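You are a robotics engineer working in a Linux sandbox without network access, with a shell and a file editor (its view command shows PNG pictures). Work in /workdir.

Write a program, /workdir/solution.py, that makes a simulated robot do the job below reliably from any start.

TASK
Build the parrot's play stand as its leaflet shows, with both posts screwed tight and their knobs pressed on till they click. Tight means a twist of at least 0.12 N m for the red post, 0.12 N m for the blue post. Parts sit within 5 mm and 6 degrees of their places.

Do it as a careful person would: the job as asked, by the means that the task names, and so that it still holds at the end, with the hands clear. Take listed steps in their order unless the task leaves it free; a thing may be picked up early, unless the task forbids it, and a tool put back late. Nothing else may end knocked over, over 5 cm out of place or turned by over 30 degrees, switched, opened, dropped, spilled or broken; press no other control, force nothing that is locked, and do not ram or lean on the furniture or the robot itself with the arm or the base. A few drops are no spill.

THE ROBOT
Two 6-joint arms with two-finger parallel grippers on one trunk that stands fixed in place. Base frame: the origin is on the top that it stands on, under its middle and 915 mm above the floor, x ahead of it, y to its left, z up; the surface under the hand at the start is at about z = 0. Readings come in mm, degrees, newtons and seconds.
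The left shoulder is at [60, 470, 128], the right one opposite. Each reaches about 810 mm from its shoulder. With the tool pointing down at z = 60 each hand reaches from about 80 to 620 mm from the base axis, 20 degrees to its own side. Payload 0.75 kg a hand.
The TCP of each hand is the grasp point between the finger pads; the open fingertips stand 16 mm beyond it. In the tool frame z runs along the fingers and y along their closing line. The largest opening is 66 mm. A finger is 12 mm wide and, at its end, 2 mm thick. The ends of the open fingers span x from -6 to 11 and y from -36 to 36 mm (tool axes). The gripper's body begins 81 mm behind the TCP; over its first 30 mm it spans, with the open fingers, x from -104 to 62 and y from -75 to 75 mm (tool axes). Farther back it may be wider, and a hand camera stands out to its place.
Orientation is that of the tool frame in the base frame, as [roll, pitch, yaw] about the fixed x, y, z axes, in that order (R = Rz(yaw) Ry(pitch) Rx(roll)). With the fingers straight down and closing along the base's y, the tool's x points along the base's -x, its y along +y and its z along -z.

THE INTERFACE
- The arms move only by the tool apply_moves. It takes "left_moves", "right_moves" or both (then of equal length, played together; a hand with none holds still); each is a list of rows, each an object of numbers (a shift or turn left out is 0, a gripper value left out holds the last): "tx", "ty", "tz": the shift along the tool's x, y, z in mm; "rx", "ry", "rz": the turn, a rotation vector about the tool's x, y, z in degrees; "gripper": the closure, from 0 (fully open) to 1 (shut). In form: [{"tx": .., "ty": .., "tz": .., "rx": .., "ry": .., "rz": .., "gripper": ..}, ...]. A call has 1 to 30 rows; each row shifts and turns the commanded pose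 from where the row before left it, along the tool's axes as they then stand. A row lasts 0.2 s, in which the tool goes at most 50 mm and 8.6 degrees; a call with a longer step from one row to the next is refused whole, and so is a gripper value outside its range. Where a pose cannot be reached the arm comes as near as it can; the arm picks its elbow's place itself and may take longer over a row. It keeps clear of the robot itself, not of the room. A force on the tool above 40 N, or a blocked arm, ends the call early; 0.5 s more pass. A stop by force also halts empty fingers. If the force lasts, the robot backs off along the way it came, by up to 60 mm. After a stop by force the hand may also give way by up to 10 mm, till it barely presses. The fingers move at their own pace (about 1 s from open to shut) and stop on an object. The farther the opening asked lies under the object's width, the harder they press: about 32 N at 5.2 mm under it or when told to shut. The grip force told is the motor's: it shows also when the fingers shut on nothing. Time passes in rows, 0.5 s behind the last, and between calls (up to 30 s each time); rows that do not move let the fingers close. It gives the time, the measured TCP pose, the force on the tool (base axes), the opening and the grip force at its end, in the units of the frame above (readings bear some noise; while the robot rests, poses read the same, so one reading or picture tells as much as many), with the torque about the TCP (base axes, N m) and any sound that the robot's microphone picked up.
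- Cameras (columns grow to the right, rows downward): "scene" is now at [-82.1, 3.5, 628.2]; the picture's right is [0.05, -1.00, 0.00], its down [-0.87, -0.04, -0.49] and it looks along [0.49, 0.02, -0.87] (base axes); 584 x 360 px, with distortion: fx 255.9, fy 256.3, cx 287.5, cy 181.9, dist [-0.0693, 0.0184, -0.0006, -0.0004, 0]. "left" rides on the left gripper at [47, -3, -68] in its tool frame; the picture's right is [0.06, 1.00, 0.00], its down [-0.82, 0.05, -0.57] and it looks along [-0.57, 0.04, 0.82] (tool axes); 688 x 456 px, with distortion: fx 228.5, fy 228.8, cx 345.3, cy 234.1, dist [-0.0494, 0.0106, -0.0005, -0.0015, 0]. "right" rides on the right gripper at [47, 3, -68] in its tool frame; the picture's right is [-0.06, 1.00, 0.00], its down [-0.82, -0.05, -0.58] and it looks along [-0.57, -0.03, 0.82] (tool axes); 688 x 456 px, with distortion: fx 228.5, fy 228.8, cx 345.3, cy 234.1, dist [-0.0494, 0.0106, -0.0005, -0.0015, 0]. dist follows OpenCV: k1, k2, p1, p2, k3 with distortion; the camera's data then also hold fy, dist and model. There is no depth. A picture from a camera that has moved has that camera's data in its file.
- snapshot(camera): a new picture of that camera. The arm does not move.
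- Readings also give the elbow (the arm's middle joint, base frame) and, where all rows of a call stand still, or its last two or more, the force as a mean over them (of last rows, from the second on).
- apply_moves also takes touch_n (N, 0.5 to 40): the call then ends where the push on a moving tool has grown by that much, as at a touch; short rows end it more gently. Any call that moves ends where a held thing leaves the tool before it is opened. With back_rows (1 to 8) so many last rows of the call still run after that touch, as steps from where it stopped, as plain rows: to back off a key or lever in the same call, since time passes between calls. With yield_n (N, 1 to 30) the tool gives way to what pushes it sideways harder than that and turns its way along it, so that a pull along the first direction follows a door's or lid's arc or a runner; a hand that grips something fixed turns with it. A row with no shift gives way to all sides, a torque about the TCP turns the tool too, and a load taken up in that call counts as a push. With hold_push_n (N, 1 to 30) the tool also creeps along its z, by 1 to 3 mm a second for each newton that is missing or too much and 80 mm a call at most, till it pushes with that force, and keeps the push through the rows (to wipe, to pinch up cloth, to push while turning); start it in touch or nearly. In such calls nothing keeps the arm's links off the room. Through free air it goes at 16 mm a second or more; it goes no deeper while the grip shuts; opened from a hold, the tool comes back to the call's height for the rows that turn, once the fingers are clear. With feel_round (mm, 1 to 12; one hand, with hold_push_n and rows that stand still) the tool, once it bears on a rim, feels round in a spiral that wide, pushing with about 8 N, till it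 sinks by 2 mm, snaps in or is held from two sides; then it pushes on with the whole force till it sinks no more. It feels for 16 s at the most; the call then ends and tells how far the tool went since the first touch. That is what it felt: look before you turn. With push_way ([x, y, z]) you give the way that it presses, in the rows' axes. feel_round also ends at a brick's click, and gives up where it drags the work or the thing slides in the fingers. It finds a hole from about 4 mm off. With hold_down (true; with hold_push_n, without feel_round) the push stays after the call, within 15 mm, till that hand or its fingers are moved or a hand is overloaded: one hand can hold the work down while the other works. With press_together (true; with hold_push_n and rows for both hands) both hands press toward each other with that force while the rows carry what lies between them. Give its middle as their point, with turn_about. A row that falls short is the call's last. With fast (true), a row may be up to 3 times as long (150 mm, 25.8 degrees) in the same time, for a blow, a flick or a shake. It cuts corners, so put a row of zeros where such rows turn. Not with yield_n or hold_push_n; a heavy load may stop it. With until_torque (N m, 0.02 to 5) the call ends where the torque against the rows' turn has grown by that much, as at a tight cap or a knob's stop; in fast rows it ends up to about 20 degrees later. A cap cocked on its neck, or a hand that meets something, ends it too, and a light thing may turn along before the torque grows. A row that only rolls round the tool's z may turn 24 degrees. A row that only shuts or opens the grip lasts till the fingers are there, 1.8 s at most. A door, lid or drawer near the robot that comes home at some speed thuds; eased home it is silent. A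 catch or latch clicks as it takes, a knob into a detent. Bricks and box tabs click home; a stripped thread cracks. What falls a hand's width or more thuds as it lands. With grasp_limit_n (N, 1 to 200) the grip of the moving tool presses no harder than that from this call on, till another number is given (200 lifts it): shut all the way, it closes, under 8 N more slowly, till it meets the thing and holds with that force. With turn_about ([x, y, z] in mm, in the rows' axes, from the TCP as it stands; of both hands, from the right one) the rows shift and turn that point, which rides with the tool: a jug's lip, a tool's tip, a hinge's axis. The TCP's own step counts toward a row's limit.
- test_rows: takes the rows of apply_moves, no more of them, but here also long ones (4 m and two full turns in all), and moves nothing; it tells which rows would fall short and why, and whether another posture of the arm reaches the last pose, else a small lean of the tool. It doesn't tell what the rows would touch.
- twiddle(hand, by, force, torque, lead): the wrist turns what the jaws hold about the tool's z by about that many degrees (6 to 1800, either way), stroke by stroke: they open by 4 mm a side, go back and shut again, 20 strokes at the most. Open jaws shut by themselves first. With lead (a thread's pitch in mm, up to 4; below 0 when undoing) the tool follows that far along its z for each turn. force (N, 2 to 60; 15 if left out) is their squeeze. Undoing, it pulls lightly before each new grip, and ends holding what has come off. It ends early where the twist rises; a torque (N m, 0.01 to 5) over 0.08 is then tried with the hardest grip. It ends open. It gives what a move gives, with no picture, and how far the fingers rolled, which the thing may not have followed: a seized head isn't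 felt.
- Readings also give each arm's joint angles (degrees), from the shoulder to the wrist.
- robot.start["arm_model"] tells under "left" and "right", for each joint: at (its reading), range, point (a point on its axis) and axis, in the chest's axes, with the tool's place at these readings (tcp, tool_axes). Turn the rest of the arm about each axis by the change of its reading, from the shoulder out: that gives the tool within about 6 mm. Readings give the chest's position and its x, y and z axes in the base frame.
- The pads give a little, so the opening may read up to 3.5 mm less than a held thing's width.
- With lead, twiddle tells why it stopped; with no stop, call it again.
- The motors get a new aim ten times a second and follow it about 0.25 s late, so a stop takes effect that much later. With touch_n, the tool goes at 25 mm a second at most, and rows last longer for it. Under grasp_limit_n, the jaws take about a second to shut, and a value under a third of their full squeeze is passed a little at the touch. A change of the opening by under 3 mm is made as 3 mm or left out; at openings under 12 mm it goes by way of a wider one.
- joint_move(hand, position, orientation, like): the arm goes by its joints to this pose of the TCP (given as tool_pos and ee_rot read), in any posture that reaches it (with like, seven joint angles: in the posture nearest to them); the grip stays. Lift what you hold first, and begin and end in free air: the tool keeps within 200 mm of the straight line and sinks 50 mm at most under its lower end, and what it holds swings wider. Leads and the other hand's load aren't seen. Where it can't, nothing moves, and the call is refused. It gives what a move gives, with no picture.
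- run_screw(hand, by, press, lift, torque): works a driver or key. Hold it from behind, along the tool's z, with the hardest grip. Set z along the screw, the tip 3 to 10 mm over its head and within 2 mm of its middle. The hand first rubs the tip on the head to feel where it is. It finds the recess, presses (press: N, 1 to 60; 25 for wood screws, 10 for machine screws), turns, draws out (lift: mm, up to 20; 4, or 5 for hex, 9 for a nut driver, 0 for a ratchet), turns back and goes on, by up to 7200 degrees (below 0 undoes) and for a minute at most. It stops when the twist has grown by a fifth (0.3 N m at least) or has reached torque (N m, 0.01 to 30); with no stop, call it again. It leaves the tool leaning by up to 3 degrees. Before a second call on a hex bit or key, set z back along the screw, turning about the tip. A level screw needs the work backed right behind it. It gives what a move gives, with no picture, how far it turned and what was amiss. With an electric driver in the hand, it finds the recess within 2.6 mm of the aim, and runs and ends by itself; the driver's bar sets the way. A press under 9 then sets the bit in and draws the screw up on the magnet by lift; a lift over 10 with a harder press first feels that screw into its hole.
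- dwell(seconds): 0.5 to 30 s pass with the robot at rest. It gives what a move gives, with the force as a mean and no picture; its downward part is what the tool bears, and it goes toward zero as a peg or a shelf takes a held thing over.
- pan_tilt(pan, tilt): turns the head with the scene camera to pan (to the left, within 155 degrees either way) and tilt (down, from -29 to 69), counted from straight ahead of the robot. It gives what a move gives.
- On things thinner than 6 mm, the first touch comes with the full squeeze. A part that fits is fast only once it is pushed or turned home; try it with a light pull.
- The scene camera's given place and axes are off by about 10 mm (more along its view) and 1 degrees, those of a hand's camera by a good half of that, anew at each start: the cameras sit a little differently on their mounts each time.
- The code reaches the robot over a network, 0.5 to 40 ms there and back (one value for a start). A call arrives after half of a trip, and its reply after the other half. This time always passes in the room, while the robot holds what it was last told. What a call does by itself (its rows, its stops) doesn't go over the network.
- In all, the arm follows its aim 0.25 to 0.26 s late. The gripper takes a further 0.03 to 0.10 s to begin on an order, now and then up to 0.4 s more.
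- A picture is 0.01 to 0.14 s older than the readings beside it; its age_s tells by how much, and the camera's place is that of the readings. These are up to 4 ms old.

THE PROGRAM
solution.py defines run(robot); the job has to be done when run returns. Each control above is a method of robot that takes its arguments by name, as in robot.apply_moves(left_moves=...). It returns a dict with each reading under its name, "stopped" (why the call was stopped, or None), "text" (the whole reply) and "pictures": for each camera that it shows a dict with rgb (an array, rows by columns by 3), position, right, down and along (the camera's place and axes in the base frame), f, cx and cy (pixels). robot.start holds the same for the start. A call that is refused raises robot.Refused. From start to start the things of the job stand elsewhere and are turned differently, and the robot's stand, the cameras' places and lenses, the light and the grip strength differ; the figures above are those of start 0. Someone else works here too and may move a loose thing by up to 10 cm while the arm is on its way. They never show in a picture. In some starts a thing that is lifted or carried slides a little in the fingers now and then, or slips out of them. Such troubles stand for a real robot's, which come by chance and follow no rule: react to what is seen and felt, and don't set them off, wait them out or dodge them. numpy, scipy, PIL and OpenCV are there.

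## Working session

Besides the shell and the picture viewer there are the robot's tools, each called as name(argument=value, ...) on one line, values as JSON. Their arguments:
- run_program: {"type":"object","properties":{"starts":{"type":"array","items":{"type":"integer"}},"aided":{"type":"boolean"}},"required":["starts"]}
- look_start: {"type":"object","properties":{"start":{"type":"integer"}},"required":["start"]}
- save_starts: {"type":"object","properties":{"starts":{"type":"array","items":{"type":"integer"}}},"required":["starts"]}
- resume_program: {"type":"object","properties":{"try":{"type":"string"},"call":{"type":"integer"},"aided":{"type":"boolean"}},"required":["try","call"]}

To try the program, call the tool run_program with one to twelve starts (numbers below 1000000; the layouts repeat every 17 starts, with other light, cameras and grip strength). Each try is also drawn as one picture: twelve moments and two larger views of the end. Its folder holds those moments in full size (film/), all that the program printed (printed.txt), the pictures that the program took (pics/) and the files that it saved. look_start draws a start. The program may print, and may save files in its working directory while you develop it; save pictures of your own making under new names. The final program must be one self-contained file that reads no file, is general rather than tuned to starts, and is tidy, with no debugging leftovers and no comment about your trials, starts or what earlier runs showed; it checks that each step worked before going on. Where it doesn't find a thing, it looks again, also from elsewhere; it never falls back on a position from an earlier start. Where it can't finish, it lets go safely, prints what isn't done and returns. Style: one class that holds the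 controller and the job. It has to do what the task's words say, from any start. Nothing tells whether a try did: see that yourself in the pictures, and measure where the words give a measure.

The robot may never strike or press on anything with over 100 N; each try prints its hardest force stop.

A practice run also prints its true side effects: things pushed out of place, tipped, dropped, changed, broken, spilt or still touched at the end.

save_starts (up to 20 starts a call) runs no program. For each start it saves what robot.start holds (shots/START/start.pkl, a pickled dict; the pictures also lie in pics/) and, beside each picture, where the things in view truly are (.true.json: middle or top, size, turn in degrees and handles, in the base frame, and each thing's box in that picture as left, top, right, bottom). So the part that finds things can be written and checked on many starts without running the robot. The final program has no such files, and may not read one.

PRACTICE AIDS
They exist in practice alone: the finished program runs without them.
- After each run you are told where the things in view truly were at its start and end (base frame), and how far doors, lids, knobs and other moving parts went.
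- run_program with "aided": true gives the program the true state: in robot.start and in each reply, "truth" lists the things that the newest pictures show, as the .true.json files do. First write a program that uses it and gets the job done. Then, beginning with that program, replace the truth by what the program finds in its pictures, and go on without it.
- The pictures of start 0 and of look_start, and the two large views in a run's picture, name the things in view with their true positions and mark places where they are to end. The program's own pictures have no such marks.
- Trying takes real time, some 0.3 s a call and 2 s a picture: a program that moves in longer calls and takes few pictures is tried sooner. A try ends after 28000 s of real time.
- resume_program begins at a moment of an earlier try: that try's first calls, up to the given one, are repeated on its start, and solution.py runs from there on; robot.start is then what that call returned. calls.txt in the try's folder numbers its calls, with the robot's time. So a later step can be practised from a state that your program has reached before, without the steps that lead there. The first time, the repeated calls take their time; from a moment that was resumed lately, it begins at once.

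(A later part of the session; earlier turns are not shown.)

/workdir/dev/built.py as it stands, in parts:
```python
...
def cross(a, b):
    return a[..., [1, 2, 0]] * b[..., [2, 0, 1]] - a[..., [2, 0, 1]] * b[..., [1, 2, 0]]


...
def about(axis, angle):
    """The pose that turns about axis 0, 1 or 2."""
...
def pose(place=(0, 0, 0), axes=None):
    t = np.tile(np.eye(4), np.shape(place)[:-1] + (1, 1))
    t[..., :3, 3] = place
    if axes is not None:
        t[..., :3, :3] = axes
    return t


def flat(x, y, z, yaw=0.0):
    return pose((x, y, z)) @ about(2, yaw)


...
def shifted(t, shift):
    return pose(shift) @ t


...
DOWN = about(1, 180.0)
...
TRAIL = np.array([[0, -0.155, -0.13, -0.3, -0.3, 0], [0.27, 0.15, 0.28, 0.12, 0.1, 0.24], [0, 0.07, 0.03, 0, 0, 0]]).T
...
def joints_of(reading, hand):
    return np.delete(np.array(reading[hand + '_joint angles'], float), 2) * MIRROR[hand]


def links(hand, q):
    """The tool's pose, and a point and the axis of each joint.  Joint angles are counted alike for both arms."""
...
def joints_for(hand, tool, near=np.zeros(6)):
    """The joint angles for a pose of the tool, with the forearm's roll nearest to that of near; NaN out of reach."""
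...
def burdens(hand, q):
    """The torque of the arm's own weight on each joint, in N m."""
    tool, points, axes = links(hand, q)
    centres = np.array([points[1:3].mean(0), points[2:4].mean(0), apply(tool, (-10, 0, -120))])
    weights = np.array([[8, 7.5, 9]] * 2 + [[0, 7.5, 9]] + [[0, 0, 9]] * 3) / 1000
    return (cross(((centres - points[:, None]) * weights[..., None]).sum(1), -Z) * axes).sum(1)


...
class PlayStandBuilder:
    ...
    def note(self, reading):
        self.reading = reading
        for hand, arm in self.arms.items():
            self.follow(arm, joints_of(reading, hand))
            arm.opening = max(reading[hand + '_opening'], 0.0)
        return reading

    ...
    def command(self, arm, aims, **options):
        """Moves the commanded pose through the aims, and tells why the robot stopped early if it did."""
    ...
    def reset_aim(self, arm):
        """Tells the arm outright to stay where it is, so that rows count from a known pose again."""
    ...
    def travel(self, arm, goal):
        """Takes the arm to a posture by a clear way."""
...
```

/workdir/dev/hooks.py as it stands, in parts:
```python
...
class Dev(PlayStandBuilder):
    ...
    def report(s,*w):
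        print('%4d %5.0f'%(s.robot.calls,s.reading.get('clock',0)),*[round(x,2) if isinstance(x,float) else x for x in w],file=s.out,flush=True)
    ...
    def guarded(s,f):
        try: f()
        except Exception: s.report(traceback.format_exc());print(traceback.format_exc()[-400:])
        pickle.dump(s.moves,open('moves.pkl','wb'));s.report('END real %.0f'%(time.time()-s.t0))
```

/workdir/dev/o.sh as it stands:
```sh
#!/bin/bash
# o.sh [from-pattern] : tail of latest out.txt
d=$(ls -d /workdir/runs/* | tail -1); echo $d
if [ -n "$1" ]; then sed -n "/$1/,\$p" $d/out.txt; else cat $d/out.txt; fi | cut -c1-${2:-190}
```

```bash
cd /workdir; dev/o.sh "" 220
```

```text
/workdir/runs/018_start1
  46    57 hover [-0.62  0.54 11.93] tilt [-0.35 -0.66] tool [ -0.2   -0.31 163.8 ] trail [ 0.2  -2.43  0.13  0.08 -0.43 -0.02] F [6.7, -12.2, 2.5] [0.1, -0.01, 0.04] 20.5 None
  47    57    TEXT apply_moves stopped in row 3 (left hand): the force on the tool changed by as much as was asked; the commanded pose now lies on the row's line, as far along as the tool got
  48    58 down [-0.69  0.25  8.49] tilt [-0.32 -0.29] tool [ -0.05  -0.59 159.79] trail [-0.   -1.6  -0.55  0.01 -0.04  0.  ] F [5.4, -11.1, 3.7] [0.09, -0.02, 0.01] 20.5 stopped in row 3 (left hand): the force on the t
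  48    58 CHECKPOINT down real 3
  49    60 roll [-0.43  0.08  3.97] tilt [-0.44 -0.06] tool [ -0.52  -0.53 155.26] trail [-0.   -0.6  -3.25  0.01  1.96  0.4 ] F [7.9, -15.4, 4.2] [0.01, 0.1, 0.1] 20.5 None
  50    60 roll [-1.34  0.42  3.98] tilt [-0.3  -0.15] tool [ -0.62  -0.91 155.28] trail [-0.   -0.5  -3.45  0.11  1.96  0.3 ] F [7.5, -13.9, 3.8] [0.06, 0.06, 0.04] 20.5 None
  51    62 roll [-0.86  2.55  4.48] tilt [-0.31 -0.42] tool [ -1.94  -0.29 155.77] trail [-0.1  -0.4  -3.55  0.01  1.76  0.3 ] F [-1.4, 2.0, -4.2] [-0.07, -0.02, 0.04] 20.5 None
  52    63 roll [-0.49  2.09  4.56] tilt [-0.41 -0.36] tool [ -1.47  -0.16 155.85] trail [-0.1  -0.4  -3.55  0.01  1.86  0.3 ] F [-0.1, 0.5, -3.4] [-0.03, 0.01, 0.06] 20.5 None
  54    64 roll [0.63 0.28 4.87] tilt [-0.38  0.03] tool [ -0.6    0.26 156.14] trail [-0.1  -0.2  -3.85  0.11  2.36  0.4 ] F [9.9, -14.9, 4.1] [0.04, 0.1, 0.04] 20.5 None
  56    65 open [0.66 0.27 4.84] tilt [-0.38  0.03] tool [ -2.11   0.19 158.08] trail [-0.1  -0.1  -3.65 -0.09  1.86  0.2 ] F [-2.0, 4.2, -4.3] [-0.09, 0.0, 0.04] 39.5 None
  59    72 shut [0.68 0.22 4.84] tilt [-0.38  0.03] tool [ -1.08  -0.34 158.53] trail [-0.1   0.   -3.75  0.11  2.16 -0.1 ] F [3.0, -6.1, 0.9] [-0.03, 0.04, 0.03] 0.0 None
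  60    73 roll [0.68 0.22 4.84] tilt [-0.38  0.03] tool [ -0.74  -0.59 158.5 ] trail [-0.1   0.   -3.75  0.21  2.26  0.3 ] F [3.6, -7.7, 0.8] [-0.06, -0.08, 0.06] 0.0 None
  61    74 roll [0.68 0.22 4.84] tilt [-0.38  0.03] tool [ -2.71  -1.29 157.95] trail [-0.1   0.   -3.85  0.11  1.76  0.6 ] F [-2.3, 5.7, -3.9] [-0.06, -0.05, 0.07] 0.0 None
  62    76 roll [0.68 0.22 4.84] tilt [-0.38  0.03] tool [ -1.87  -0.76 158.51] trail [-0.1   0.   -3.75  0.11  1.96  0.1 ] F [1.4, -4.1, -0.2] [-0.04, 0.03, 0.04] 0.0 None
  63    77 roll [0.68 0.22 4.84] tilt [-0.38  0.03] tool [ -1.7   -0.24 162.58] trail [-0.1   0.1  -3.15  0.01  1.66  0.1 ] F [0.6, -1.5, 0.2] [0.06, 0.11, 0.06] 0.0 None
  65    79 open [0.7  0.18 4.84] tilt [-0.38  0.03] tool [ -0.72   0.33 162.07] trail [-0.1   0.1  -3.25  0.01  2.06  0.  ] F [5.7, -10.0, 3.9] [0.09, 0.02, 0.06] 40.0 None
  68    85 shut [0.72 0.15 4.83] tilt [-0.38  0.03] tool [ -0.95   1.25 160.51] trail [-0.2   0.1  -3.55  0.01  2.36 -0.1 ] F [7.1, -12.6, 4.8] [0.14, -0.02, 0.01] 0.0 None
  69    87 roll [0.72 0.15 4.83] tilt [-0.38  0.03] tool [ -2.08   0.18 160.95] trail [-0.2   0.1  -3.45  0.11  1.86  0.6 ] F [-1.8, 3.7, -2.1] [0.01, -0.04, 0.06] 0.0 None
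  70    88 roll [0.72 0.15 4.83] tilt [-0.38  0.03] tool [ -2.24  -0.3  161.31] trail [-0.2   0.2  -3.55  0.21  1.86  0.3 ] F [-2.5, 2.5, -1.7] [0.05, -0.06, 0.06] 0.0 None
  71    90 roll [0.72 0.15 4.83] tilt [-0.38  0.03] tool [ -2.36   0.43 161.86] trail [-0.2   0.2  -3.45  0.01  1.86  0.4 ] F [-2.8, 4.8, -3.2] [-0.04, -0.06, 0.1] 0.0 None
  72    91 roll [0.72 0.15 4.83] tilt [-0.38  0.03] tool [ -2.41   0.4  162.44] trail [-0.2   0.2  -3.35  0.01  1.76  0.6 ] F [-4.4, 7.6, -4.2] [-0.04, 0.01, 0.07] 0.0 None
  74    92 open [0.74 0.12 4.83] tilt [-0.38  0.03] tool [ -1.91   0.31 163.98] trail [-0.2   0.2  -3.05  0.11  1.66 -0.2 ] F [-2.7, 4.0, -2.0] [0.07, 0.0, 0.09] 40.0 None
  77    99 shut [0.75 0.09 4.83] tilt [-0.38  0.03] tool [ -1.92   0.3  163.98] trail [-0.2   0.2  -3.05  0.11  1.66 -0.1 ] F [-0.1, 0.1, -0.2] [0.01, 0.07, 0.01] 0.0 None
  78   101 roll [0.75 0.09 4.83] tilt [-0.38  0.03] tool [ -1.37   0.61 161.98] trail [-0.2   0.1  -3.25  0.11  1.96  0.4 ] F [4.1, -8.9, 3.2] [0.11, 0.03, 0.05] 0.0 None
  79   102 roll [0.75 0.09 4.83] tilt [-0.38  0.03] tool [ -1.49   0.55 162.86] trail [-0.2   0.2  -3.25  0.11  1.96  0.6 ] F [3.8, -6.3, 1.8] [0.04, 0.12, 0.06] 0.0 None
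  80   103 roll [0.75 0.09 4.83] tilt [-0.38  0.03] tool [ -2.67  -0.15 162.88] trail [-0.2   0.2  -3.25  0.11  1.56  0.5 ] F [-5.1, 8.7, -4.6] [-0.09, -0.02, 0.04] 0.0 None
  81   105 roll [0.75 0.09 4.83] tilt [-0.38  0.03] tool [ -2.01   0.65 163.46] trail [-0.2   0.2  -3.15  0.01  1.76  0.6 ] F [-1.0, 1.0, -1.6] [-0.06, -0.08, 0.06] 0.0 None
  83   106 open [0.77 0.06 4.82] tilt [-0.38  0.03] tool [ -1.54   0.53 163.46] trail [-0.2   0.2  -3.15  0.11  1.86  0.1 ] F [5.3, -9.1, 4.2] [0.12, 0.03, 0.1] 40.0 None
  83   106 CHECKPOINT end real 44
  83   106 END real 44
```

```bash
cd /workdir; cat > solution.py <<'E'
import sys; sys.path.insert(0,'/workdir/dev')
from hooks import *
def run(robot):
    B=Dev(robot);rng=np.random.default_rng(1);D=[]
    def job():
        hand='left';a=B.arms[hand];B.surveying=False
        B.travel(a,joints_for(hand,flat(300,25,220,-58)@DOWN))
        for T in (flat(330,25,165,-58)@DOWN,flat(250,130,165,-58)@DOWN):
            B.travel(a,joints_for(hand,T));B.reset_aim(a)
            def log(tag):
                r=B.reading;D.append((tag,joints_for(hand,a.aim),joints_of(r,hand),np.r_[r[hand+'_contact_force'],r[hand+'_torque']]))
            for k in range(5): B.note(B.robot.dwell(seconds=.5));log('dwell')
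            for k in range(8): B.note(B.robot.apply_moves(left_moves=[{}]));log('zero')
            for k in range(10): B.command(a,[a.aim@about(2,8*(-1)**k)]);log('roll')
            for k in range(10): B.command(a,[a.aim@pose((0,0,.02*(-1)**k))]);log('tiny')
            for k in range(10): B.command(a,[shifted(a.aim,-Z*.5)]);log('down')
        pickle.dump(D,open('noise.pkl','wb'))
    B.guarded(job)
E
cat > dev/noise.py <<'E'
from core import *
import glob
D=pickle.load(open(sorted(glob.glob('/workdir/runs/*/noise.pkl'))[-1],'rb'))
for tag,c,q,w in D:
    T,p,ax=links('left',q);tau=(cross(ax,T[:3,3]-p)@w[:3])/1000+ax@w[3:]
    print(tag,q,'trail',c-q-TRAIL[:,0]*burdens('left',q),'tau',tau)
E
```

```text
(no output)
```

run_program(starts=[1], aided=true)

```text
start 1: the program ran to its end; ended at 74 s after 92 calls; force stops 0; side effects: none; picture: runs/019_start1/film.png
truly, at the start (base frame, mm): play stand base middle [267.0, -90.0, 18.0], turned -90.0 degrees; ladder side middle [362.0, -366.0, 72.0], turned 8.0 degrees; ladder side middle [421.0, -357.0, 72.0], turned 8.0 degrees; ladder rung middle [255.0, -327.0, 12.0], turned -82.0 degrees; ladder rung middle [264.0, -387.0, 12.0], turned -82.0 degrees; ladder rung middle [273.0, -446.0, 12.0], turned -82.0 degrees; ladder rung middle [281.0, -505.0, 12.0], turned -82.0 degrees; treat cup middle [181.0, 324.0, 22.0], turned -91.0 degrees; treat cup middle [179.0, 234.0, 22.0], turned -91.0 degrees; yellow chew ring middle [419.0, -479.0, 13.0], turned -82.0 degrees; green chew ring middle [262.0, 197.0, 13.0], turned -91.0 degrees; perch middle [265.0, 135.0, 14.0], turned -1.0 degrees; red post middle [354.0, 320.0, 111.0], turned -91.0 degrees; red knob middle [267.0, 332.0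, 18.0], turned -91.0 degrees; blue post middle [353.0, 245.0, 111.0], turned -91.0 degrees; blue knob middle [265.0, 270.0, 18.0], turned -91.0 degrees
truly, at the end (base frame, mm): play stand base middle [267.0, -90.0, 18.0], turned -90.0 degrees; ladder side middle [362.0, -366.0, 72.0], turned 8.0 degrees; ladder side middle [421.0, -357.0, 72.0], turned 8.0 degrees; ladder rung middle [255.0, -327.0, 12.0], turned -82.0 degrees; ladder rung middle [264.0, -387.0, 12.0], turned -82.0 degrees; ladder rung middle [273.0, -446.0, 12.0], turned -82.0 degrees; ladder rung middle [281.0, -505.0, 12.0], turned -82.0 degrees; treat cup middle [181.0, 324.0, 22.0], turned -91.0 degrees; treat cup middle [179.0, 234.0, 22.0], turned -91.0 degrees; yellow chew ring middle [419.0, -479.0, 13.0], turned -82.0 degrees; green chew ring middle [262.0, 197.0, 13.0], turned -91.0 degrees; perch middle [265.0, 135.0, 14.0], turned -1.0 degrees; red post middle [354.0, 320.0, 111.0], turned -91.0 degrees; red knob middle [267.0, 332.0, 18.0], turned -91.0 degrees; blue post middle [353.0, 245.0, 111.0], turned -91.0 degrees; blue knob middle [265.0, 270.0, 18.0], turned -91.0 degrees
```

```bash
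cd /workdir/dev; python noise.py
```

```text
dwell [-58.8  35.2  49.9   0.1  95.2  -0.8] trail [ 0.   -0.14 -0.05 -0.   -0.1   0.  ] tau [ 0.29  0.81  0.54  0.17  0.07 -0.04]
dwell [-58.8  35.2  49.9   0.1  95.2  -0.8] trail [ 0.   -0.14 -0.05 -0.   -0.1   0.  ] tau [-0.01  0.69  0.56  0.07  0.17 -0.02]
dwell [-58.8  35.2  49.8   0.1  95.2  -0.8] trail [ 0.   -0.14  0.05 -0.   -0.1   0.  ] tau [-0.18  0.47  0.42 -0.    0.17 -0.02]
dwell [-58.8  35.2  49.8   0.1  95.2  -0.8] trail [ 0.   -0.14  0.05 -0.   -0.1   0.  ] tau [-0.01  0.3   0.19  0.08  0.04  0.01]
dwell [-58.8  35.1  49.8   0.1  95.2  -0.8] trail [ 0.   -0.04  0.05 -0.   -0.1   0.  ] tau [-0.3   0.65  0.39 -0.07  0.03 -0.  ]
zero [-58.8  35.1  49.8   0.1  95.2  -0.8] trail [ 0.   -0.04  0.05 -0.   -0.1   0.  ] tau [-0.37  0.4   0.22 -0.12  0.01 -0.03]
zero [-58.8  35.1  49.8   0.1  95.2  -0.8] trail [ 0.   -0.04  0.05 -0.   -0.1   0.  ] tau [ 0.02  0.27  0.16  0.04  0.01 -0.02]
zero [-58.8  35.1  49.8   0.1  95.2  -0.8] trail [ 0.   -0.04  0.05 -0.   -0.1   0.  ] tau [-0.13  0.48  0.34 -0.01  0.08 -0.02]
zero [-58.8  35.1  49.8   0.1  95.2  -0.8] trail [ 0.   -0.04  0.05 -0.   -0.1   0.  ] tau [-0.1   0.7   0.28  0.   -0.12  0.03]
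zero [-58.8  35.1  49.8   0.1  95.2  -0.8] trail [ 0.   -0.04  0.05 -0.   -0.1   0.  ] tau [ 0.11 -0.11 -0.13  0.08 -0.08 -0.03]
zero [-58.8  35.1  49.8   0.1  95.2  -0.8] trail [ 0.   -0.04  0.05 -0.   -0.1   0.  ] tau [-0.28  0.52  0.38 -0.05  0.09 -0.03]
zero [-58.8  35.1  49.8   0.1  95.2  -0.8] trail [ 0.   -0.04  0.05 -0.   -0.1   0.  ] tau [-0.05 -0.05 -0.11  0.   -0.09 -0.01]
zero [-58.8  35.1  49.8  -0.   95.2  -0.8] trail [ 0.   -0.04  0.05  0.1  -0.1   0.  ] tau [-0.13  0.67  0.33  0.01 -0.03  0.02]
roll [-58.8  35.1  49.9   0.1  94.9   7. ] trail [ 0.   -0.04 -0.05  0.    0.2   0.2 ] tau [-0.66 -0.28 -0.02 -0.32  0.09 -0.03]
roll [-58.8  35.1  49.9   0.1  95.2  -0.2] trail [ 0.   -0.04 -0.05  0.   -0.1  -0.6 ] tau [-0.12  0.35  0.32 -0.01  0.12  0.12]
roll [-58.8  35.1  49.9   0.2  94.7   6.7] trail [ 0.   -0.04 -0.05 -0.1   0.4   0.5 ] tau [ 0.03 -0.8  -2.71 -0.07 -2.23 -0.09]
roll [-58.8  35.1  50.    0.2  94.8  -0.3] trail [ 0.   -0.04 -0.15 -0.1   0.3  -0.5 ] tau [-0.19 -0.7  -2.28 -0.01 -1.93  0.08]
roll [-58.8  35.1  50.1   0.1  95.    6.7] trail [ 0.   -0.04 -0.25  0.    0.1   0.5 ] tau [ 0.27  1.34  1.86  0.04  1.08 -0.05]
roll [-58.8  35.1  50.1   0.2  95.2  -0.4] trail [ 0.   -0.04 -0.25 -0.1  -0.1  -0.4 ] tau [-0.18  1.46  2.11 -0.04  1.26  0.09]
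roll [-58.8  35.1  50.    0.3  95.1   7. ] trail [ 0.   -0.04 -0.15 -0.2  -0.    0.2 ] tau [-0.01  1.55  2.44  0.03  1.51 -0.08]
roll [-58.8  35.1  49.8  -0.   95.   -0.4] trail [ 0.   -0.04  0.05  0.1   0.1  -0.4 ] tau [ 0.02 -0.38 -1.79  0.12 -1.56  0.05]
roll [-58.8  35.1  49.8  -0.   95.2   6.6] trail [ 0.   -0.04  0.05  0.1  -0.1   0.6 ] tau [ 0.35 -0.02 -0.42  0.05 -0.39 -0.07]
roll [-58.8  35.1  50.    0.1  94.6  -0.5] trail [ 0.   -0.04 -0.15  0.    0.5  -0.3 ] tau [-0.59 -0.62 -2.14 -0.2  -1.84  0.08]
tiny [-58.8  35.1  50.    0.1  94.6  -0.7] trail [ 0.   -0.04 -0.15  0.    0.5  -0.1 ] tau [-0.42 -0.44 -1.72 -0.12 -1.52  0.08]
tiny [-58.8  35.1  50.    0.1  94.6  -0.7] trail [ 0.   -0.04 -0.15  0.    0.5  -0.1 ] tau [ 0.34 -0.7  -1.97  0.15 -1.63  0.1 ]
tiny [-58.8  35.1  50.    0.1  94.6  -0.7] trail [ 0.   -0.04 -0.15  0.    0.5  -0.1 ] tau [ 0.3  -0.37 -1.68  0.18 -1.51  0.08]
tiny [-58.8  35.1  50.1   0.1  94.6  -0.7] trail [ 0.   -0.04 -0.25  0.    0.5  -0.1 ] tau [-0.01 -0.11 -1.59  0.06 -1.58  0.05]
tiny [-58.8  35.   50.1   0.1  94.6  -0.7] trail [ 0.    0.06 -0.25  0.    0.5  -0.1 ] tau [-0.28 -0.22 -1.52 -0.08 -1.46  0.07]
tiny [-58.8  35.   50.1   0.1  94.6  -0.7] trail [ 0.    0.06 -0.25  0.    0.5  -0.1 ] tau [-0.33 -0.31 -1.33 -0.1  -1.18  0.06]
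tiny [-58.8  35.   50.1   0.1  94.6  -0.7] trail [ 0.    0.06 -0.25  0.    0.5  -0.1 ] tau [ 0.04 -0.38 -1.55  0.05 -1.37  0.07]
tiny [-58.8  35.   50.1   0.1  94.6  -0.7] trail [ 0.    0.06 -0.25  0.    0.5  -0.1 ] tau [-0.1  -0.31 -1.42 -0.03 -1.28  0.07]
tiny [-58.8  35.   50.1   0.1  94.6  -0.7] trail [ 0.    0.06 -0.25  0.    0.5  -0.1 ] tau [-0.28 -0.46 -1.5  -0.09 -1.27  0.06]
tiny [-58.8  35.   50.1   0.1  94.6  -0.7] trail [ 0.    0.06 -0.25  0.    0.5  -0.1 ] tau [-0.4  -0.35 -1.49 -0.1  -1.33  0.1 ]
down [-58.8  35.   50.2   0.1  94.5  -0.7] trail [ 0.    0.04 -0.22  0.    0.49 -0.1 ] tau [ 0.07 -1.51 -2.99  0.06 -2.1   0.09]
down [-58.8  35.   50.2   0.1  94.5  -0.7] trail [ 0.    0.03 -0.1   0.    0.38 -0.1 ] tau [-0.08 -1.18 -2.81  0.   -2.14  0.05]
down [-58.8  35.   50.2   0.1  94.4  -0.7] trail [ 0.    0.01  0.03 -0.    0.37 -0.1 ] tau [ 0.14 -0.5  -2.31  0.1  -2.03  0.09]
down [-58.8  35.   50.2   0.1  94.4  -0.7] trail [ 0.   -0.01  0.16 -0.    0.26 -0.1 ] tau [-0.38 -0.74 -2.36 -0.12 -1.92  0.07]
down [-58.8  35.   50.4   0.1  94.2  -0.7] trail [ 0.   -0.02  0.08 -0.    0.36 -0.1 ] tau [ 0.3  -1.62 -3.16  0.1  -2.21  0.  ]
down [-58.8  35.   50.6   0.1  94.1  -0.7] trail [ 0.   -0.04  0.01 -0.    0.35 -0.1 ] tau [ 0.12 -1.36 -2.91  0.1  -2.11  0.07]
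down [-58.8  35.   50.7   0.1  94.   -0.7] trail [ 0.   -0.06  0.03 -0.    0.34 -0.1 ] tau [ 0.06 -1.26 -2.93  0.06 -2.2   0.06]
down [-58.8  35.   51.    0.1  93.8  -0.7] trail [ 0.   -0.07 -0.15 -0.    0.43 -0.1 ] tau [ 0.14 -1.02 -2.72  0.08 -2.11  0.05]
down [-58.8  35.   51.    0.1  93.8  -0.7] trail [ 0.   -0.09 -0.02 -0.    0.33 -0.1 ] tau [-0.89 -1.11 -2.68 -0.3  -2.01  0.04]
down [-58.8  35.   51.2   0.1  93.6  -0.7] trail [ 0.   -0.1  -0.1  -0.    0.42 -0.1 ] tau [ 0.19 -0.97 -2.9   0.1  -2.33  0.05]
dwell [-60.8   6.8  93.5   0.1  79.8  -3. ] trail [ 0.   -0.11 -0.01 -0.    0.1   0.  ] tau [ 0.13 -0.03 -0.51  0.14 -0.26  0.01]
dwell [-60.8   6.7  93.5   0.1  79.8  -3. ] trail [ 0.   -0.01 -0.01 -0.    0.1   0.  ] tau [-0.02  0.02 -0.68  0.08 -0.43  0.04]
dwell [-60.8   6.7  93.5   0.1  79.8  -3. ] trail [ 0.   -0.01 -0.01 -0.    0.1   0.  ] tau [-0.14  0.12 -0.68 -0.02 -0.47  0.02]
dwell [-60.8   6.7  93.5   0.1  79.8  -3. ] trail [ 0.   -0.01 -0.01 -0.    0.1   0.  ] tau [-0.42  0.27 -0.38 -0.17 -0.36  0.  ]
dwell [-60.8   6.7  93.5  -0.   79.8  -3. ] trail [ 0.   -0.01 -0.01  0.1   0.1   0.  ] tau [-0.18  0.03 -0.38 -0.06 -0.24 -0.  ]
zero [-60.8   6.7  93.5  -0.   79.8  -3. ] trail [ 0.   -0.01 -0.01  0.1   0.1   0.  ] tau [-0.28  0.14 -0.67 -0.1  -0.46 -0.03]
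zero [-60.8   6.7  93.5  -0.   79.8  -3. ] trail [ 0.   -0.01 -0.01  0.1   0.1   0.  ] tau [ 0.18  0.23 -0.5   0.16 -0.43  0.  ]
zero [-60.8   6.7  93.5  -0.   79.8  -3. ] trail [ 0.   -0.01 -0.01  0.1   0.1   0.  ] tau [ 0.13 -0.06 -0.56  0.15 -0.32 -0.01]
zero [-60.8   6.7  93.5  -0.   79.8  -3. ] trail [ 0.   -0.01 -0.01  0.1   0.1   0.  ] tau [ 0.05  0.   -0.49  0.1  -0.31  0.01]
zero [-60.8   6.7  93.5  -0.   79.8  -3. ] trail [ 0.   -0.01 -0.01  0.1   0.1   0.  ] tau [ 0.05  0.33 -0.24  0.09 -0.29  0.01]
zero [-60.8   6.7  93.5  -0.   79.8  -2.9] trail [ 0.   -0.01 -0.01  0.1   0.1  -0.1 ] tau [ 0.16 -0.07 -0.46  0.12 -0.23  0.01]
zero [-60.8   6.7  93.5  -0.   79.8  -2.9] trail [ 0.   -0.01 -0.01  0.1   0.1  -0.1 ] tau [ 0.12  0.15 -0.44  0.13 -0.33  0.02]
zero [-60.8   6.7  93.5  -0.   79.8  -2.9] trail [ 0.   -0.01 -0.01  0.1   0.1  -0.1 ] tau [ 0.19 -0.   -0.41  0.12 -0.24 -0.02]
roll [-60.8   6.7  93.5   0.1  79.8   4.7] trail [ 0.   -0.01 -0.01  0.    0.1   0.3 ] tau [-0.32  0.58  0.26 -0.26 -0.18 -0.07]
roll [-60.8   6.7  93.5   0.1  80.   -2.6] trail [ 0.   -0.01 -0.01  0.   -0.1  -0.4 ] tau [-0.46  0.32  0.82 -0.16  0.32  0.08]
roll [-60.8   6.7  93.5   0.1  80.    4.4] trail [ 0.   -0.01 -0.01  0.   -0.1   0.6 ] tau [-0.12 -0.26  0.18 -0.19  0.35 -0.1 ]
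roll [-60.8   6.7  93.5   0.1  79.7  -2.5] trail [ 0.   -0.01 -0.01  0.    0.2  -0.5 ] tau [-0.27  0.11  0.02 -0.07 -0.12  0.06]
roll [-60.8   6.7  93.5   0.2  79.8   4.7] trail [ 0.   -0.01 -0.01 -0.1   0.1   0.3 ] tau [-0.07 -0.14 -0.18 -0.2   0.01 -0.09]
roll [-60.8   6.7  93.5   0.1  80.   -2.3] trail [ 0.   -0.01 -0.01  0.   -0.1  -0.7 ] tau [-0.19  0.56  1.73  0.03  0.86  0.1 ]
roll [-60.8   6.7  93.4   0.2  80.1   4.4] trail [ 0.   -0.01  0.09 -0.1  -0.2   0.6 ] tau [ 0.15  0.43  1.3  -0.02  0.74 -0.07]
roll [-60.8   6.7  93.4   0.2  79.9  -2.7] trail [ 0.   -0.01  0.09 -0.1  -0.   -0.3 ] tau [-0.19  0.53  1.29 -0.    0.56  0.09]
roll [-60.8   6.7  93.4   0.2  80.    4.1] trail [ 0.   -0.01  0.09 -0.1  -0.1   0.9 ] tau [ 0.15  0.09  0.34 -0.02  0.26 -0.05]
roll [-60.8   6.7  93.4   0.2  80.   -2.6] trail [ 0.   -0.01  0.09 -0.1  -0.1  -0.4 ] tau [0.12 0.24 0.54 0.15 0.3  0.06]
tiny [-60.8   6.7  93.4   0.2  79.7  -2.7] trail [ 0.   -0.01  0.09 -0.1   0.19 -0.3 ] tau [ 0.13  0.04 -0.03  0.14  0.04  0.07]
tiny [-60.8   6.7  93.4   0.2  79.7  -2.7] trail [ 0.   -0.01  0.09 -0.1   0.2  -0.3 ] tau [ 0.15  0.06 -0.28  0.17 -0.16  0.07]
tiny [-60.8   6.7  93.4   0.2  79.7  -2.7] trail [ 0.   -0.01  0.09 -0.1   0.19 -0.3 ] tau [-0.18 -0.14 -0.18  0.01  0.01  0.1 ]
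tiny [-60.8   6.7  93.4   0.2  79.7  -2.7] trail [ 0.   -0.01  0.09 -0.1   0.2  -0.3 ] tau [ 0.04 -0.51 -0.61  0.12 -0.1   0.08]
tiny [-60.8   6.7  93.4   0.2  79.7  -2.7] trail [ 0.   -0.01  0.09 -0.1   0.19 -0.3 ] tau [-0.02 -0.16 -0.43  0.09 -0.13  0.07]
tiny [-60.8   6.7  93.4   0.2  79.7  -2.7] trail [ 0.   -0.01  0.09 -0.1   0.2  -0.3 ] tau [-0.08 -0.33 -0.45  0.02 -0.09  0.05]
tiny [-60.8   6.7  93.4   0.2  79.7  -2.7] trail [ 0.   -0.01  0.09 -0.1   0.19 -0.3 ] tau [-0.16  0.28 -0.25  0.01 -0.25  0.09]
tiny [-60.8   6.7  93.4   0.2  79.7  -2.7] trail [ 0.   -0.01  0.09 -0.1   0.2  -0.3 ] tau [ 0.29 -0.06 -0.18  0.22 -0.04  0.08]
tiny [-60.8   6.7  93.4   0.2  79.7  -2.7] trail [ 0.   -0.01  0.09 -0.1   0.19 -0.3 ] tau [-0.17  0.36  0.03  0.02 -0.09  0.1 ]
tiny [-60.8   6.7  93.4   0.2  79.7  -2.7] trail [ 0.   -0.01  0.09 -0.1   0.2  -0.3 ] tau [-0.15  0.23 -0.26  0.05 -0.23  0.07]
down [-60.8   6.7  93.4   0.2  79.7  -2.7] trail [ 0.    0.    0.17 -0.1   0.11 -0.3 ] tau [-0.37  0.06 -0.24 -0.1  -0.12  0.09]
down [-60.8   6.7  93.4   0.2  79.7  -2.7] trail [ 0.    0.02  0.24 -0.1   0.01 -0.3 ] tau [ 0.21  0.24 -0.21  0.23 -0.22  0.09]
down [-60.8   6.7  93.4   0.2  79.6  -2.7] trail [ 0.    0.03  0.32 -0.1   0.02 -0.3 ] tau [ 0.05 -0.09 -0.43  0.12 -0.18  0.1 ]
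down [-60.8   6.7  93.5   0.2  79.3  -2.7] trail [ 0.    0.05  0.3  -0.1   0.23 -0.3 ] tau [ 0.23 -0.37 -1.48  0.19 -0.78  0.07]
down [-60.8   6.7  93.5   0.2  79.3  -2.7] trail [ 0.    0.06  0.38 -0.1   0.14 -0.3 ] tau [ 0.16 -0.44 -1.58  0.17 -0.81  0.11]
down [-60.8   6.7  93.6   0.2  79.1  -2.7] trail [ 0.    0.08  0.35 -0.1   0.25 -0.3 ] tau [-0.24 -0.62 -1.6  -0.05 -0.7   0.06]
down [-60.8   6.7  93.6   0.2  79.1  -2.8] trail [ 0.    0.09  0.43 -0.1   0.15 -0.2 ] tau [ 0.3  -0.94 -1.91  0.22 -0.79  0.06]
down [-60.8   6.7  93.6   0.2  79.1  -2.8] trail [ 0.    0.11  0.51 -0.1   0.06 -0.2 ] tau [-0.15 -0.52 -0.54  0.02 -0.    0.1 ]
down [-60.8   6.7  93.7   0.2  79.   -2.8] trail [ 0.    0.12  0.48 -0.1   0.07 -0.2 ] tau [ 0.31 -0.97 -1.86  0.2  -0.72  0.05]
down [-60.8   6.7  93.7   0.2  78.9  -2.8] trail [ 0.    0.14  0.56 -0.1   0.08 -0.2 ] tau [-0.07 -0.61 -1.34  0.02 -0.55  0.05]
```

```bash
cd /workdir; cat > solution.py <<'E'
import sys; sys.path.insert(0,'/workdir/dev')
from hooks import *
def run(robot):
    B=Dev(robot);rng=np.random.default_rng(1);D=[]
    def job():
        hand='left';a=B.arms[hand];B.surveying=False
        B.travel(a,joints_for(hand,flat(300,25,220,-58)@DOWN))
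        B.travel(a,joints_for(hand,flat(330,25,165,-58)@DOWN));B.reset_aim(a);c=joints_for(hand,a.aim)
        for total,n in ((4,1),(4,4),(4,8),(4,20),(1,1),(2,1),(12,24),(12,6)):
            o=[]
            for k in range(10):
                d=np.array([1,0,0,0,0,0])*total/9.1*(-1)**k
                B.command(a,links(hand,c+np.outer(np.arange(1,n+1)/n,d))[0]);c=c+d;r=B.reading
                o.append((joints_of(r,hand)[4]-c[4],np.dot(r[hand+'_contact_force'],[.52,-.85,0]),joints_of(r,hand)[3]))
            o=np.array(o);B.report(total,n,'J5',o[:,0].round(1),'Fr',o[:,1].round(),'J4',o[:,2])
    B.guarded(job)
E
```

```text
(no output)
```

run_program(starts=[1], aided=true)

```text
start 1: the program ran to its end; ended at 178 s after 84 calls; force stops 0; side effects: none; picture: runs/020_start1/film.png
truly, at the start (base frame, mm): play stand base middle [267.0, -90.0, 18.0], turned -90.0 degrees; ladder side middle [362.0, -366.0, 72.0], turned 8.0 degrees; ladder side middle [421.0, -357.0, 72.0], turned 8.0 degrees; ladder rung middle [255.0, -327.0, 12.0], turned -82.0 degrees; ladder rung middle [264.0, -387.0, 12.0], turned -82.0 degrees; ladder rung middle [273.0, -446.0, 12.0], turned -82.0 degrees; ladder rung middle [281.0, -505.0, 12.0], turned -82.0 degrees; treat cup middle [181.0, 324.0, 22.0], turned -91.0 degrees; treat cup middle [179.0, 234.0, 22.0], turned -91.0 degrees; yellow chew ring middle [419.0, -479.0, 13.0], turned -82.0 degrees; green chew ring middle [262.0, 197.0, 13.0], turned -91.0 degrees; perch middle [265.0, 135.0, 14.0], turned -1.0 degrees; red post middle [354.0, 320.0, 111.0], turned -91.0 degrees; red knob middle [267.0, 332.0, 18.0], turned -91.0 degrees; blue post middle [353.0, 245.0, 111.0], turned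 -91.0 degrees; blue knob middle [265.0, 270.0, 18.0], turned -91.0 degrees
truly, at the end (base frame, mm): play stand base middle [267.0, -90.0, 18.0], turned -90.0 degrees; ladder side middle [362.0, -366.0, 72.0], turned 8.0 degrees; ladder side middle [421.0, -357.0, 72.0], turned 8.0 degrees; ladder rung middle [255.0, -327.0, 12.0], turned -82.0 degrees; ladder rung middle [264.0, -387.0, 12.0], turned -82.0 degrees; ladder rung middle [273.0, -446.0, 12.0], turned -82.0 degrees; ladder rung middle [281.0, -505.0, 12.0], turned -82.0 degrees; treat cup middle [181.0, 324.0, 22.0], turned -91.0 degrees; treat cup middle [179.0, 234.0, 22.0], turned -91.0 degrees; yellow chew ring middle [419.0, -479.0, 13.0], turned -82.0 degrees; green chew ring middle [262.0, 197.0, 13.0], turned -91.0 degrees; perch middle [265.0, 135.0, 14.0], turned -1.0 degrees; red post middle [354.0, 320.0, 111.0], turned -91.0 degrees; red knob middle [267.0, 332.0, 18.0], turned -91.0 degrees; blue post middle [353.0, 245.0, 111.0], turned -91.0 degrees; blue knob middle [265.0, 270.0, 18.0], turned -91.0 degrees
```

```bash
cd /workdir; dev/o.sh "" 220
```

```text
/workdir/runs/020_start1
  14    13 4 1 J5 [-0.3 -0.4 -0.4  0.   0.   0.1  0.   0.1  0.  -0.1] Fr [ 8.  7.  4. -6. -8. -5. -2. -7. -4.  3.] J4 [0.1 0.1 0.1 0.1 0.1 0.1 0.1 0.1 0.1 0.1]
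  24    26 4 4 J5 [ 0.   0.   0.  -0.1  0.1  0.1 -0.2  0.1  0.2  0. ] Fr [-6.  2. -1.  2. -8. -5. 10. -8. -7.  4.] J4 [ 0.1  0.1  0.1  0.1  0.1  0.1 -0.  -0.  -0.  -0. ]
  34    48 4 8 J5 [0.  0.  0.  0.1 0.  0.1 0.  0.1 0.1 0. ] Fr [-2.  2. -2.  1. -4. -7. -5. -6. -4. -7.] J4 [-0. -0. -0. -0. -0. -0. -0. -0. -0. -0.]
  44    93 4 20 J5 [ 0.   0.   0.   0.1  0.  -0.1  0.   0.1  0.1  0.1] Fr [ -2.   0.   1.   3.   1.   4.   2. -10.  -1.   0.] J4 [-0. -0. -0. -0. -0. -0. -0. -0. -0. -0.]
  54   100 1 1 J5 [0.1 0.2 0.2 0.2 0.2 0.2 0.2 0.2 0.1 0. ] Fr [-8. -5. -4.  3. -5. -5. -5. -5.  3. -1.] J4 [-0. -0. -0. -0. -0. -0. -0. -0. -0. -0.]
  64   107 2 1 J5 [ 0.1  0.1  0.1  0.1  0.1  0.1  0.1 -0.1  0.   0. ] Fr [-7. -6. -4. -5. -4.  1. -5.  7.  3.  6.] J4 [-0. -0. -0. -0. -0. -0. -0. -0. -0. -0.]
  74   160 12 24 J5 [-0.5  0.2 -0.3 -0.3 -0.1 -0.2 -0.6 -0.4 -0.1  0. ] Fr [  7. -10.  10.   6.  -3.   3.  10.  10.  -6.  -4.] J4 [-0.   0.1 -0.1 -0.  -0.   0.1 -0.  -0.  -0.  -0. ]
  84   178 12 6 J5 [-0.3 -0.1 -0.2 -0.3 -0.3 -0.3 -0.2 -0.1  0.   0.1] Fr [ 4. -7. -6.  3.  2.  3.  1. -5. -9. -9.] J4 [-0.   0.1  0.1  0.1  0.1  0.1  0.1  0.1  0.1  0.1]
  84   178 END real 113
```

```bash
cd /workdir
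cp runs/018_start1/solution.py solution.py; sed -i 's/,2.5,free=False,touch_n=5)/,2.5,free=False)/; s/        B.let_go(a,40);st/        assert gap(hole(0),B.where(post))[2]<-5;B.let_go(a,40);st/' solution.py
```

```text
(no output)
```

resume_program(try="016_start1", call=45, aided=true)

```text
start 1: the program ran to its end; ended at 104 s after 38 calls; force stops 0; side effects: none; picture: runs/021_start1/film.png
truly, at the start (base frame, mm): play stand base middle [267.0, -90.0, 18.0], turned -90.0 degrees; ladder side middle [362.0, -366.0, 72.0], turned 8.0 degrees; ladder side middle [421.0, -357.0, 72.0], turned 8.0 degrees; ladder rung middle [255.0, -327.0, 12.0], turned -82.0 degrees; ladder rung middle [264.0, -387.0, 12.0], turned -82.0 degrees; ladder rung middle [273.0, -446.0, 12.0], turned -82.0 degrees; ladder rung middle [281.0, -505.0, 12.0], turned -82.0 degrees; treat cup middle [181.0, 324.0, 22.0], turned -91.0 degrees; treat cup middle [179.0, 234.0, 22.0], turned -91.0 degrees; yellow chew ring middle [419.0, -479.0, 13.0], turned -82.0 degrees; green chew ring middle [262.0, 197.0, 13.0], turned -91.0 degrees; perch middle [265.0, 135.0, 14.0], turned -1.0 degrees; red post middle [354.0, 320.0, 111.0], turned -91.0 degrees; red knob middle [267.0, 332.0, 18.0], turned -91.0 degrees; blue post middle [353.0, 245.0, 111.0], turned -91.0 degrees; blue knob middle [265.0, 270.0, 18.0], turned -91.0 degrees
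truly, at the end (base frame, mm): play stand base middle [267.0, -89.0, 18.0], turned -90.0 degrees; ladder side middle [362.0, -366.0, 72.0], turned 8.0 degrees; ladder side middle [421.0, -357.0, 72.0], turned 8.0 degrees; ladder rung middle [255.0, -327.0, 12.0], turned -82.0 degrees; ladder rung middle [264.0, -387.0, 12.0], turned -82.0 degrees; ladder rung middle [273.0, -446.0, 12.0], turned -82.0 degrees; ladder rung middle [281.0, -505.0, 12.0], turned -82.0 degrees; treat cup middle [181.0, 324.0, 22.0], turned -91.0 degrees; treat cup middle [179.0, 234.0, 22.0], turned -91.0 degrees; yellow chew ring middle [419.0, -479.0, 13.0], turned -82.0 degrees; green chew ring middle [262.0, 197.0, 13.0], turned -91.0 degrees; perch middle [265.0, 135.0, 14.0], turned -1.0 degrees; red post middle [338.0, 20.0, 115.0], turned -61.0 degrees; red knob middle [267.0, 332.0, 18.0], turned -91.0 degrees; blue post middle [353.0, 245.0, 111.0], turned -91.0 degrees; blue knob middle [265.0, 270.0, 18.0], turned -91.0 degrees
```

```bash
cd /workdir; dev/o.sh "" 220
```

```text
/workdir/runs/021_start1
  46    57 hover [-0.62  0.54 11.93] tilt [-0.35 -0.66] tool [ -0.2   -0.31 163.8 ] trail [ 0.2  -2.43  0.13  0.08 -0.43 -0.02] F [6.7, -12.2, 2.5] [0.1, -0.01, 0.04] 20.5 None
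  48    60 down [ 0.2  -1.16 -7.71] tilt [-0.26  0.88] tool [ -0.82  -0.16 143.57] trail [ 0.27 -2.19  0.11  0.05 -0.18  0.05] F [8.1, -16.3, 4.0] [0.16, 0.04, 0.03] 20.5 None
  48    60 CHECKPOINT down real 5
  49    61 roll [-0.27 -1.31 -7.95] tilt [-0.06  0.83] tool [ -0.96  -0.31 143.33] trail [ 0.27 -1.89 -0.49  0.15  0.22  0.05] F [5.4, -11.7, 2.2] [0.01, 0.04, 0.11] 20.5 None
  50    62 roll [-0.49 -0.89 -8.38] tilt [0.04 0.49] tool [ -0.97  -0.25 142.91] trail [ 0.27 -1.89 -0.59  0.15  0.22  0.35] F [5.0, -10.6, 1.0] [-0.15, -0.06, 0.09] 20.5 None
  51    63 roll [-1.09  0.17 -8.31] tilt [0.05 0.07] tool [ -1.35  -0.56 142.98] trail [ 0.27 -1.89 -0.59  0.15  0.02  0.65] F [6.4, -13.3, 3.2] [0.09, 0.26, 0.13] 20.5 None
  52    64 roll [-0.04 -0.19 -7.84] tilt [-0.35  0.02] tool [ -1.08  -0.13 143.45] trail [ 0.27 -1.79 -0.69  0.05  0.22  0.55] F [-0.6, -0.1, -4.3] [-0.18, 0.0, 0.08] 20.5 None
  54    65 roll [ 0.48  1.21 -8.42] tilt [-0.32  0.04] tool [ -1.85   0.1  142.89] trail [ 0.27 -1.79 -0.79  0.05  0.12  0.85] F [3.5, -7.2, -1.0] [-0.18, -0.03, 0.08] 20.5 None
  56    66 open [ 0.52  1.16 -8.29] tilt [-0.37  0.1 ] tool [ -0.95   0.64 142.88] trail [ 0.27 -1.79 -0.79  0.05  0.42  0.25] F [6.4, -12.5, 3.1] [0.11, 0.05, 0.08] 40.6 None
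  59    72 shut [ 0.46  1.22 -8.43] tilt [-0.38 -0.26] tool [ -2.47   0.78 145.39] trail [ 0.17 -1.69 -0.49 -0.05 -0.18 -0.05] F [3.6, -8.1, 2.5] [0.22, 0.05, -0.01] 21.2 None
  60    74 roll [ 0.46  1.22 -8.43] tilt [-0.38 -0.26] tool [ -2.16   1.89 145.78] trail [ 0.07 -1.59 -0.59 -0.05  0.22  0.35] F [5.7, -8.7, 4.8] [0.16, 0.05, 0.06] 21.2 None
  61    75 roll [ 0.46  1.22 -8.43] tilt [-0.38 -0.26] tool [ -1.11   0.71 145.65] trail [ 0.17 -1.49 -0.79  0.15  0.52  0.65] F [5.2, -10.6, 4.4] [0.01, 0.12, 0.09] 21.1 None
  62    76 roll [ 0.46  1.22 -8.43] tilt [-0.38 -0.26] tool [ -1.94   0.25 145.14] trail [ 0.17 -1.49 -0.89  0.15  0.32  0.75] F [0.8, -3.0, 0.8] [-0.16, 0.06, 0.05] 21.1 None
  63    78 roll [ 0.46  1.22 -8.43] tilt [-0.38 -0.26] tool [ -1.9    0.27 145.19] trail [ 0.17 -1.49 -0.89  0.15  0.32  0.45] F [2.1, -6.1, 0.7] [-0.08, 0.02, 0.09] 21.1 None
  65    79 open [ 0.47  1.59 -9.12] tilt [-0.35  0.31] tool [ -2.27   0.88 145.18] trail [ 0.17 -1.49 -0.89 -0.05  0.32  0.15] F [2.6, -3.6, 0.4] [-0.01, 0.02, 0.03] 40.1 None
  68    84 shut [ 0.47  1.83 -9.4 ] tilt [-0.43  0.15] tool [ -2.75   0.2  145.68] trail [ 0.17 -1.49 -0.79  0.05  0.02 -0.05] F [-0.2, -0.9, 0.2] [0.07, 0.08, 0.02] 21.4 None
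  69    86 roll [ 0.47  1.83 -9.4 ] tilt [-0.43  0.15] tool [ -2.25   0.5  146.56] trail [ 0.17 -1.39 -0.79  0.05  0.22  0.75] F [0.8, -2.3, 0.3] [0.13, -0.02, 0.09] 21.2 None
  70    88 roll [ 0.47  1.83 -9.4 ] tilt [-0.43  0.15] tool [ -2.14   0.17 146.65] trail [ 0.17 -1.49 -0.59  0.15  0.02  0.85] F [-4.3, 6.8, -0.3] [-0.09, -0.09, 0.06] 21.2 None
  71    89 roll [ 0.47  1.83 -9.4 ] tilt [-0.43  0.15] tool [ -1.41  -0.45 147.21] trail [ 0.27 -1.49 -0.49  0.15  0.02  0.55] F [3.6, -8.0, 3.2] [0.04, 0.12, 0.11] 21.2 None
  72    90 roll [ 0.47  1.83 -9.4 ] tilt [-0.43  0.15] tool [ -2.39   0.03 146.72] trail [ 0.17 -1.49 -0.59  0.15 -0.08  0.45] F [-1.8, 3.4, -0.1] [-0.08, 0.03, 0.1] 21.2 None
  74    91 open [  0.33   2.05 -10.01] tilt [-0.37  0.55] tool [ -2.46   0.82 146.71] trail [ 0.17 -1.49 -0.59 -0.05  0.02  0.15] F [-2.0, 2.7, -2.1] [0.02, 0.09, 0.01] 40.2 None
  77    97 shut [  0.38   2.13 -10.21] tilt [-0.39  0.42] tool [ -1.58   0.16 149.2 ] trail [ 0.17 -1.39 -0.29  0.25 -0.08 -0.35] F [1.0, -3.1, -0.4] [0.02, -0.09, -0.09] 21.2 None
  78    98 roll [  0.38   2.13 -10.21] tilt [-0.39  0.42] tool [ -1.92  -1.12 148.1 ] trail [ 0.27 -1.39 -0.49  0.25 -0.18  0.75] F [-5.8, 8.7, 0.3] [-0.14, 0.02, 0.08] 21.2 None
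  79   100 roll [  0.38   2.13 -10.21] tilt [-0.39  0.42] tool [ -3.06   0.08 148.05] trail [ 0.17 -1.39 -0.49  0.05 -0.28  0.55] F [-3.6, 5.3, 0.6] [-0.11, 0.01, 0.06] 21.2 None
  80   101 roll [  0.38   2.13 -10.21] tilt [-0.39  0.42] tool [ -2.21   0.6  148.62] trail [ 0.17 -1.39 -0.39  0.05 -0.08  0.55] F [1.4, -4.0, 1.7] [0.07, 0.13, 0.07] 21.2 None
  81   102 roll [  0.38   2.13 -10.21] tilt [-0.39  0.42] tool [ -2.12   0.65 148.15] trail [ 0.17 -1.39 -0.49  0.05  0.02  0.65] F [4.1, -7.7, 2.9] [0.1, 0.13, 0.06] 21.2 None
  83   104 open [  0.39   2.38 -10.96] tilt [-0.32  0.82] tool [ -2.13   0.66 148.14] trail [ 0.17 -1.39 -0.49  0.05  0.02 -0.05] F [2.6, -5.8, 1.0] [0.0, -0.07, 0.07] 40.2 None
  83   104 CHECKPOINT end real 54
  83   104 END real 54
```

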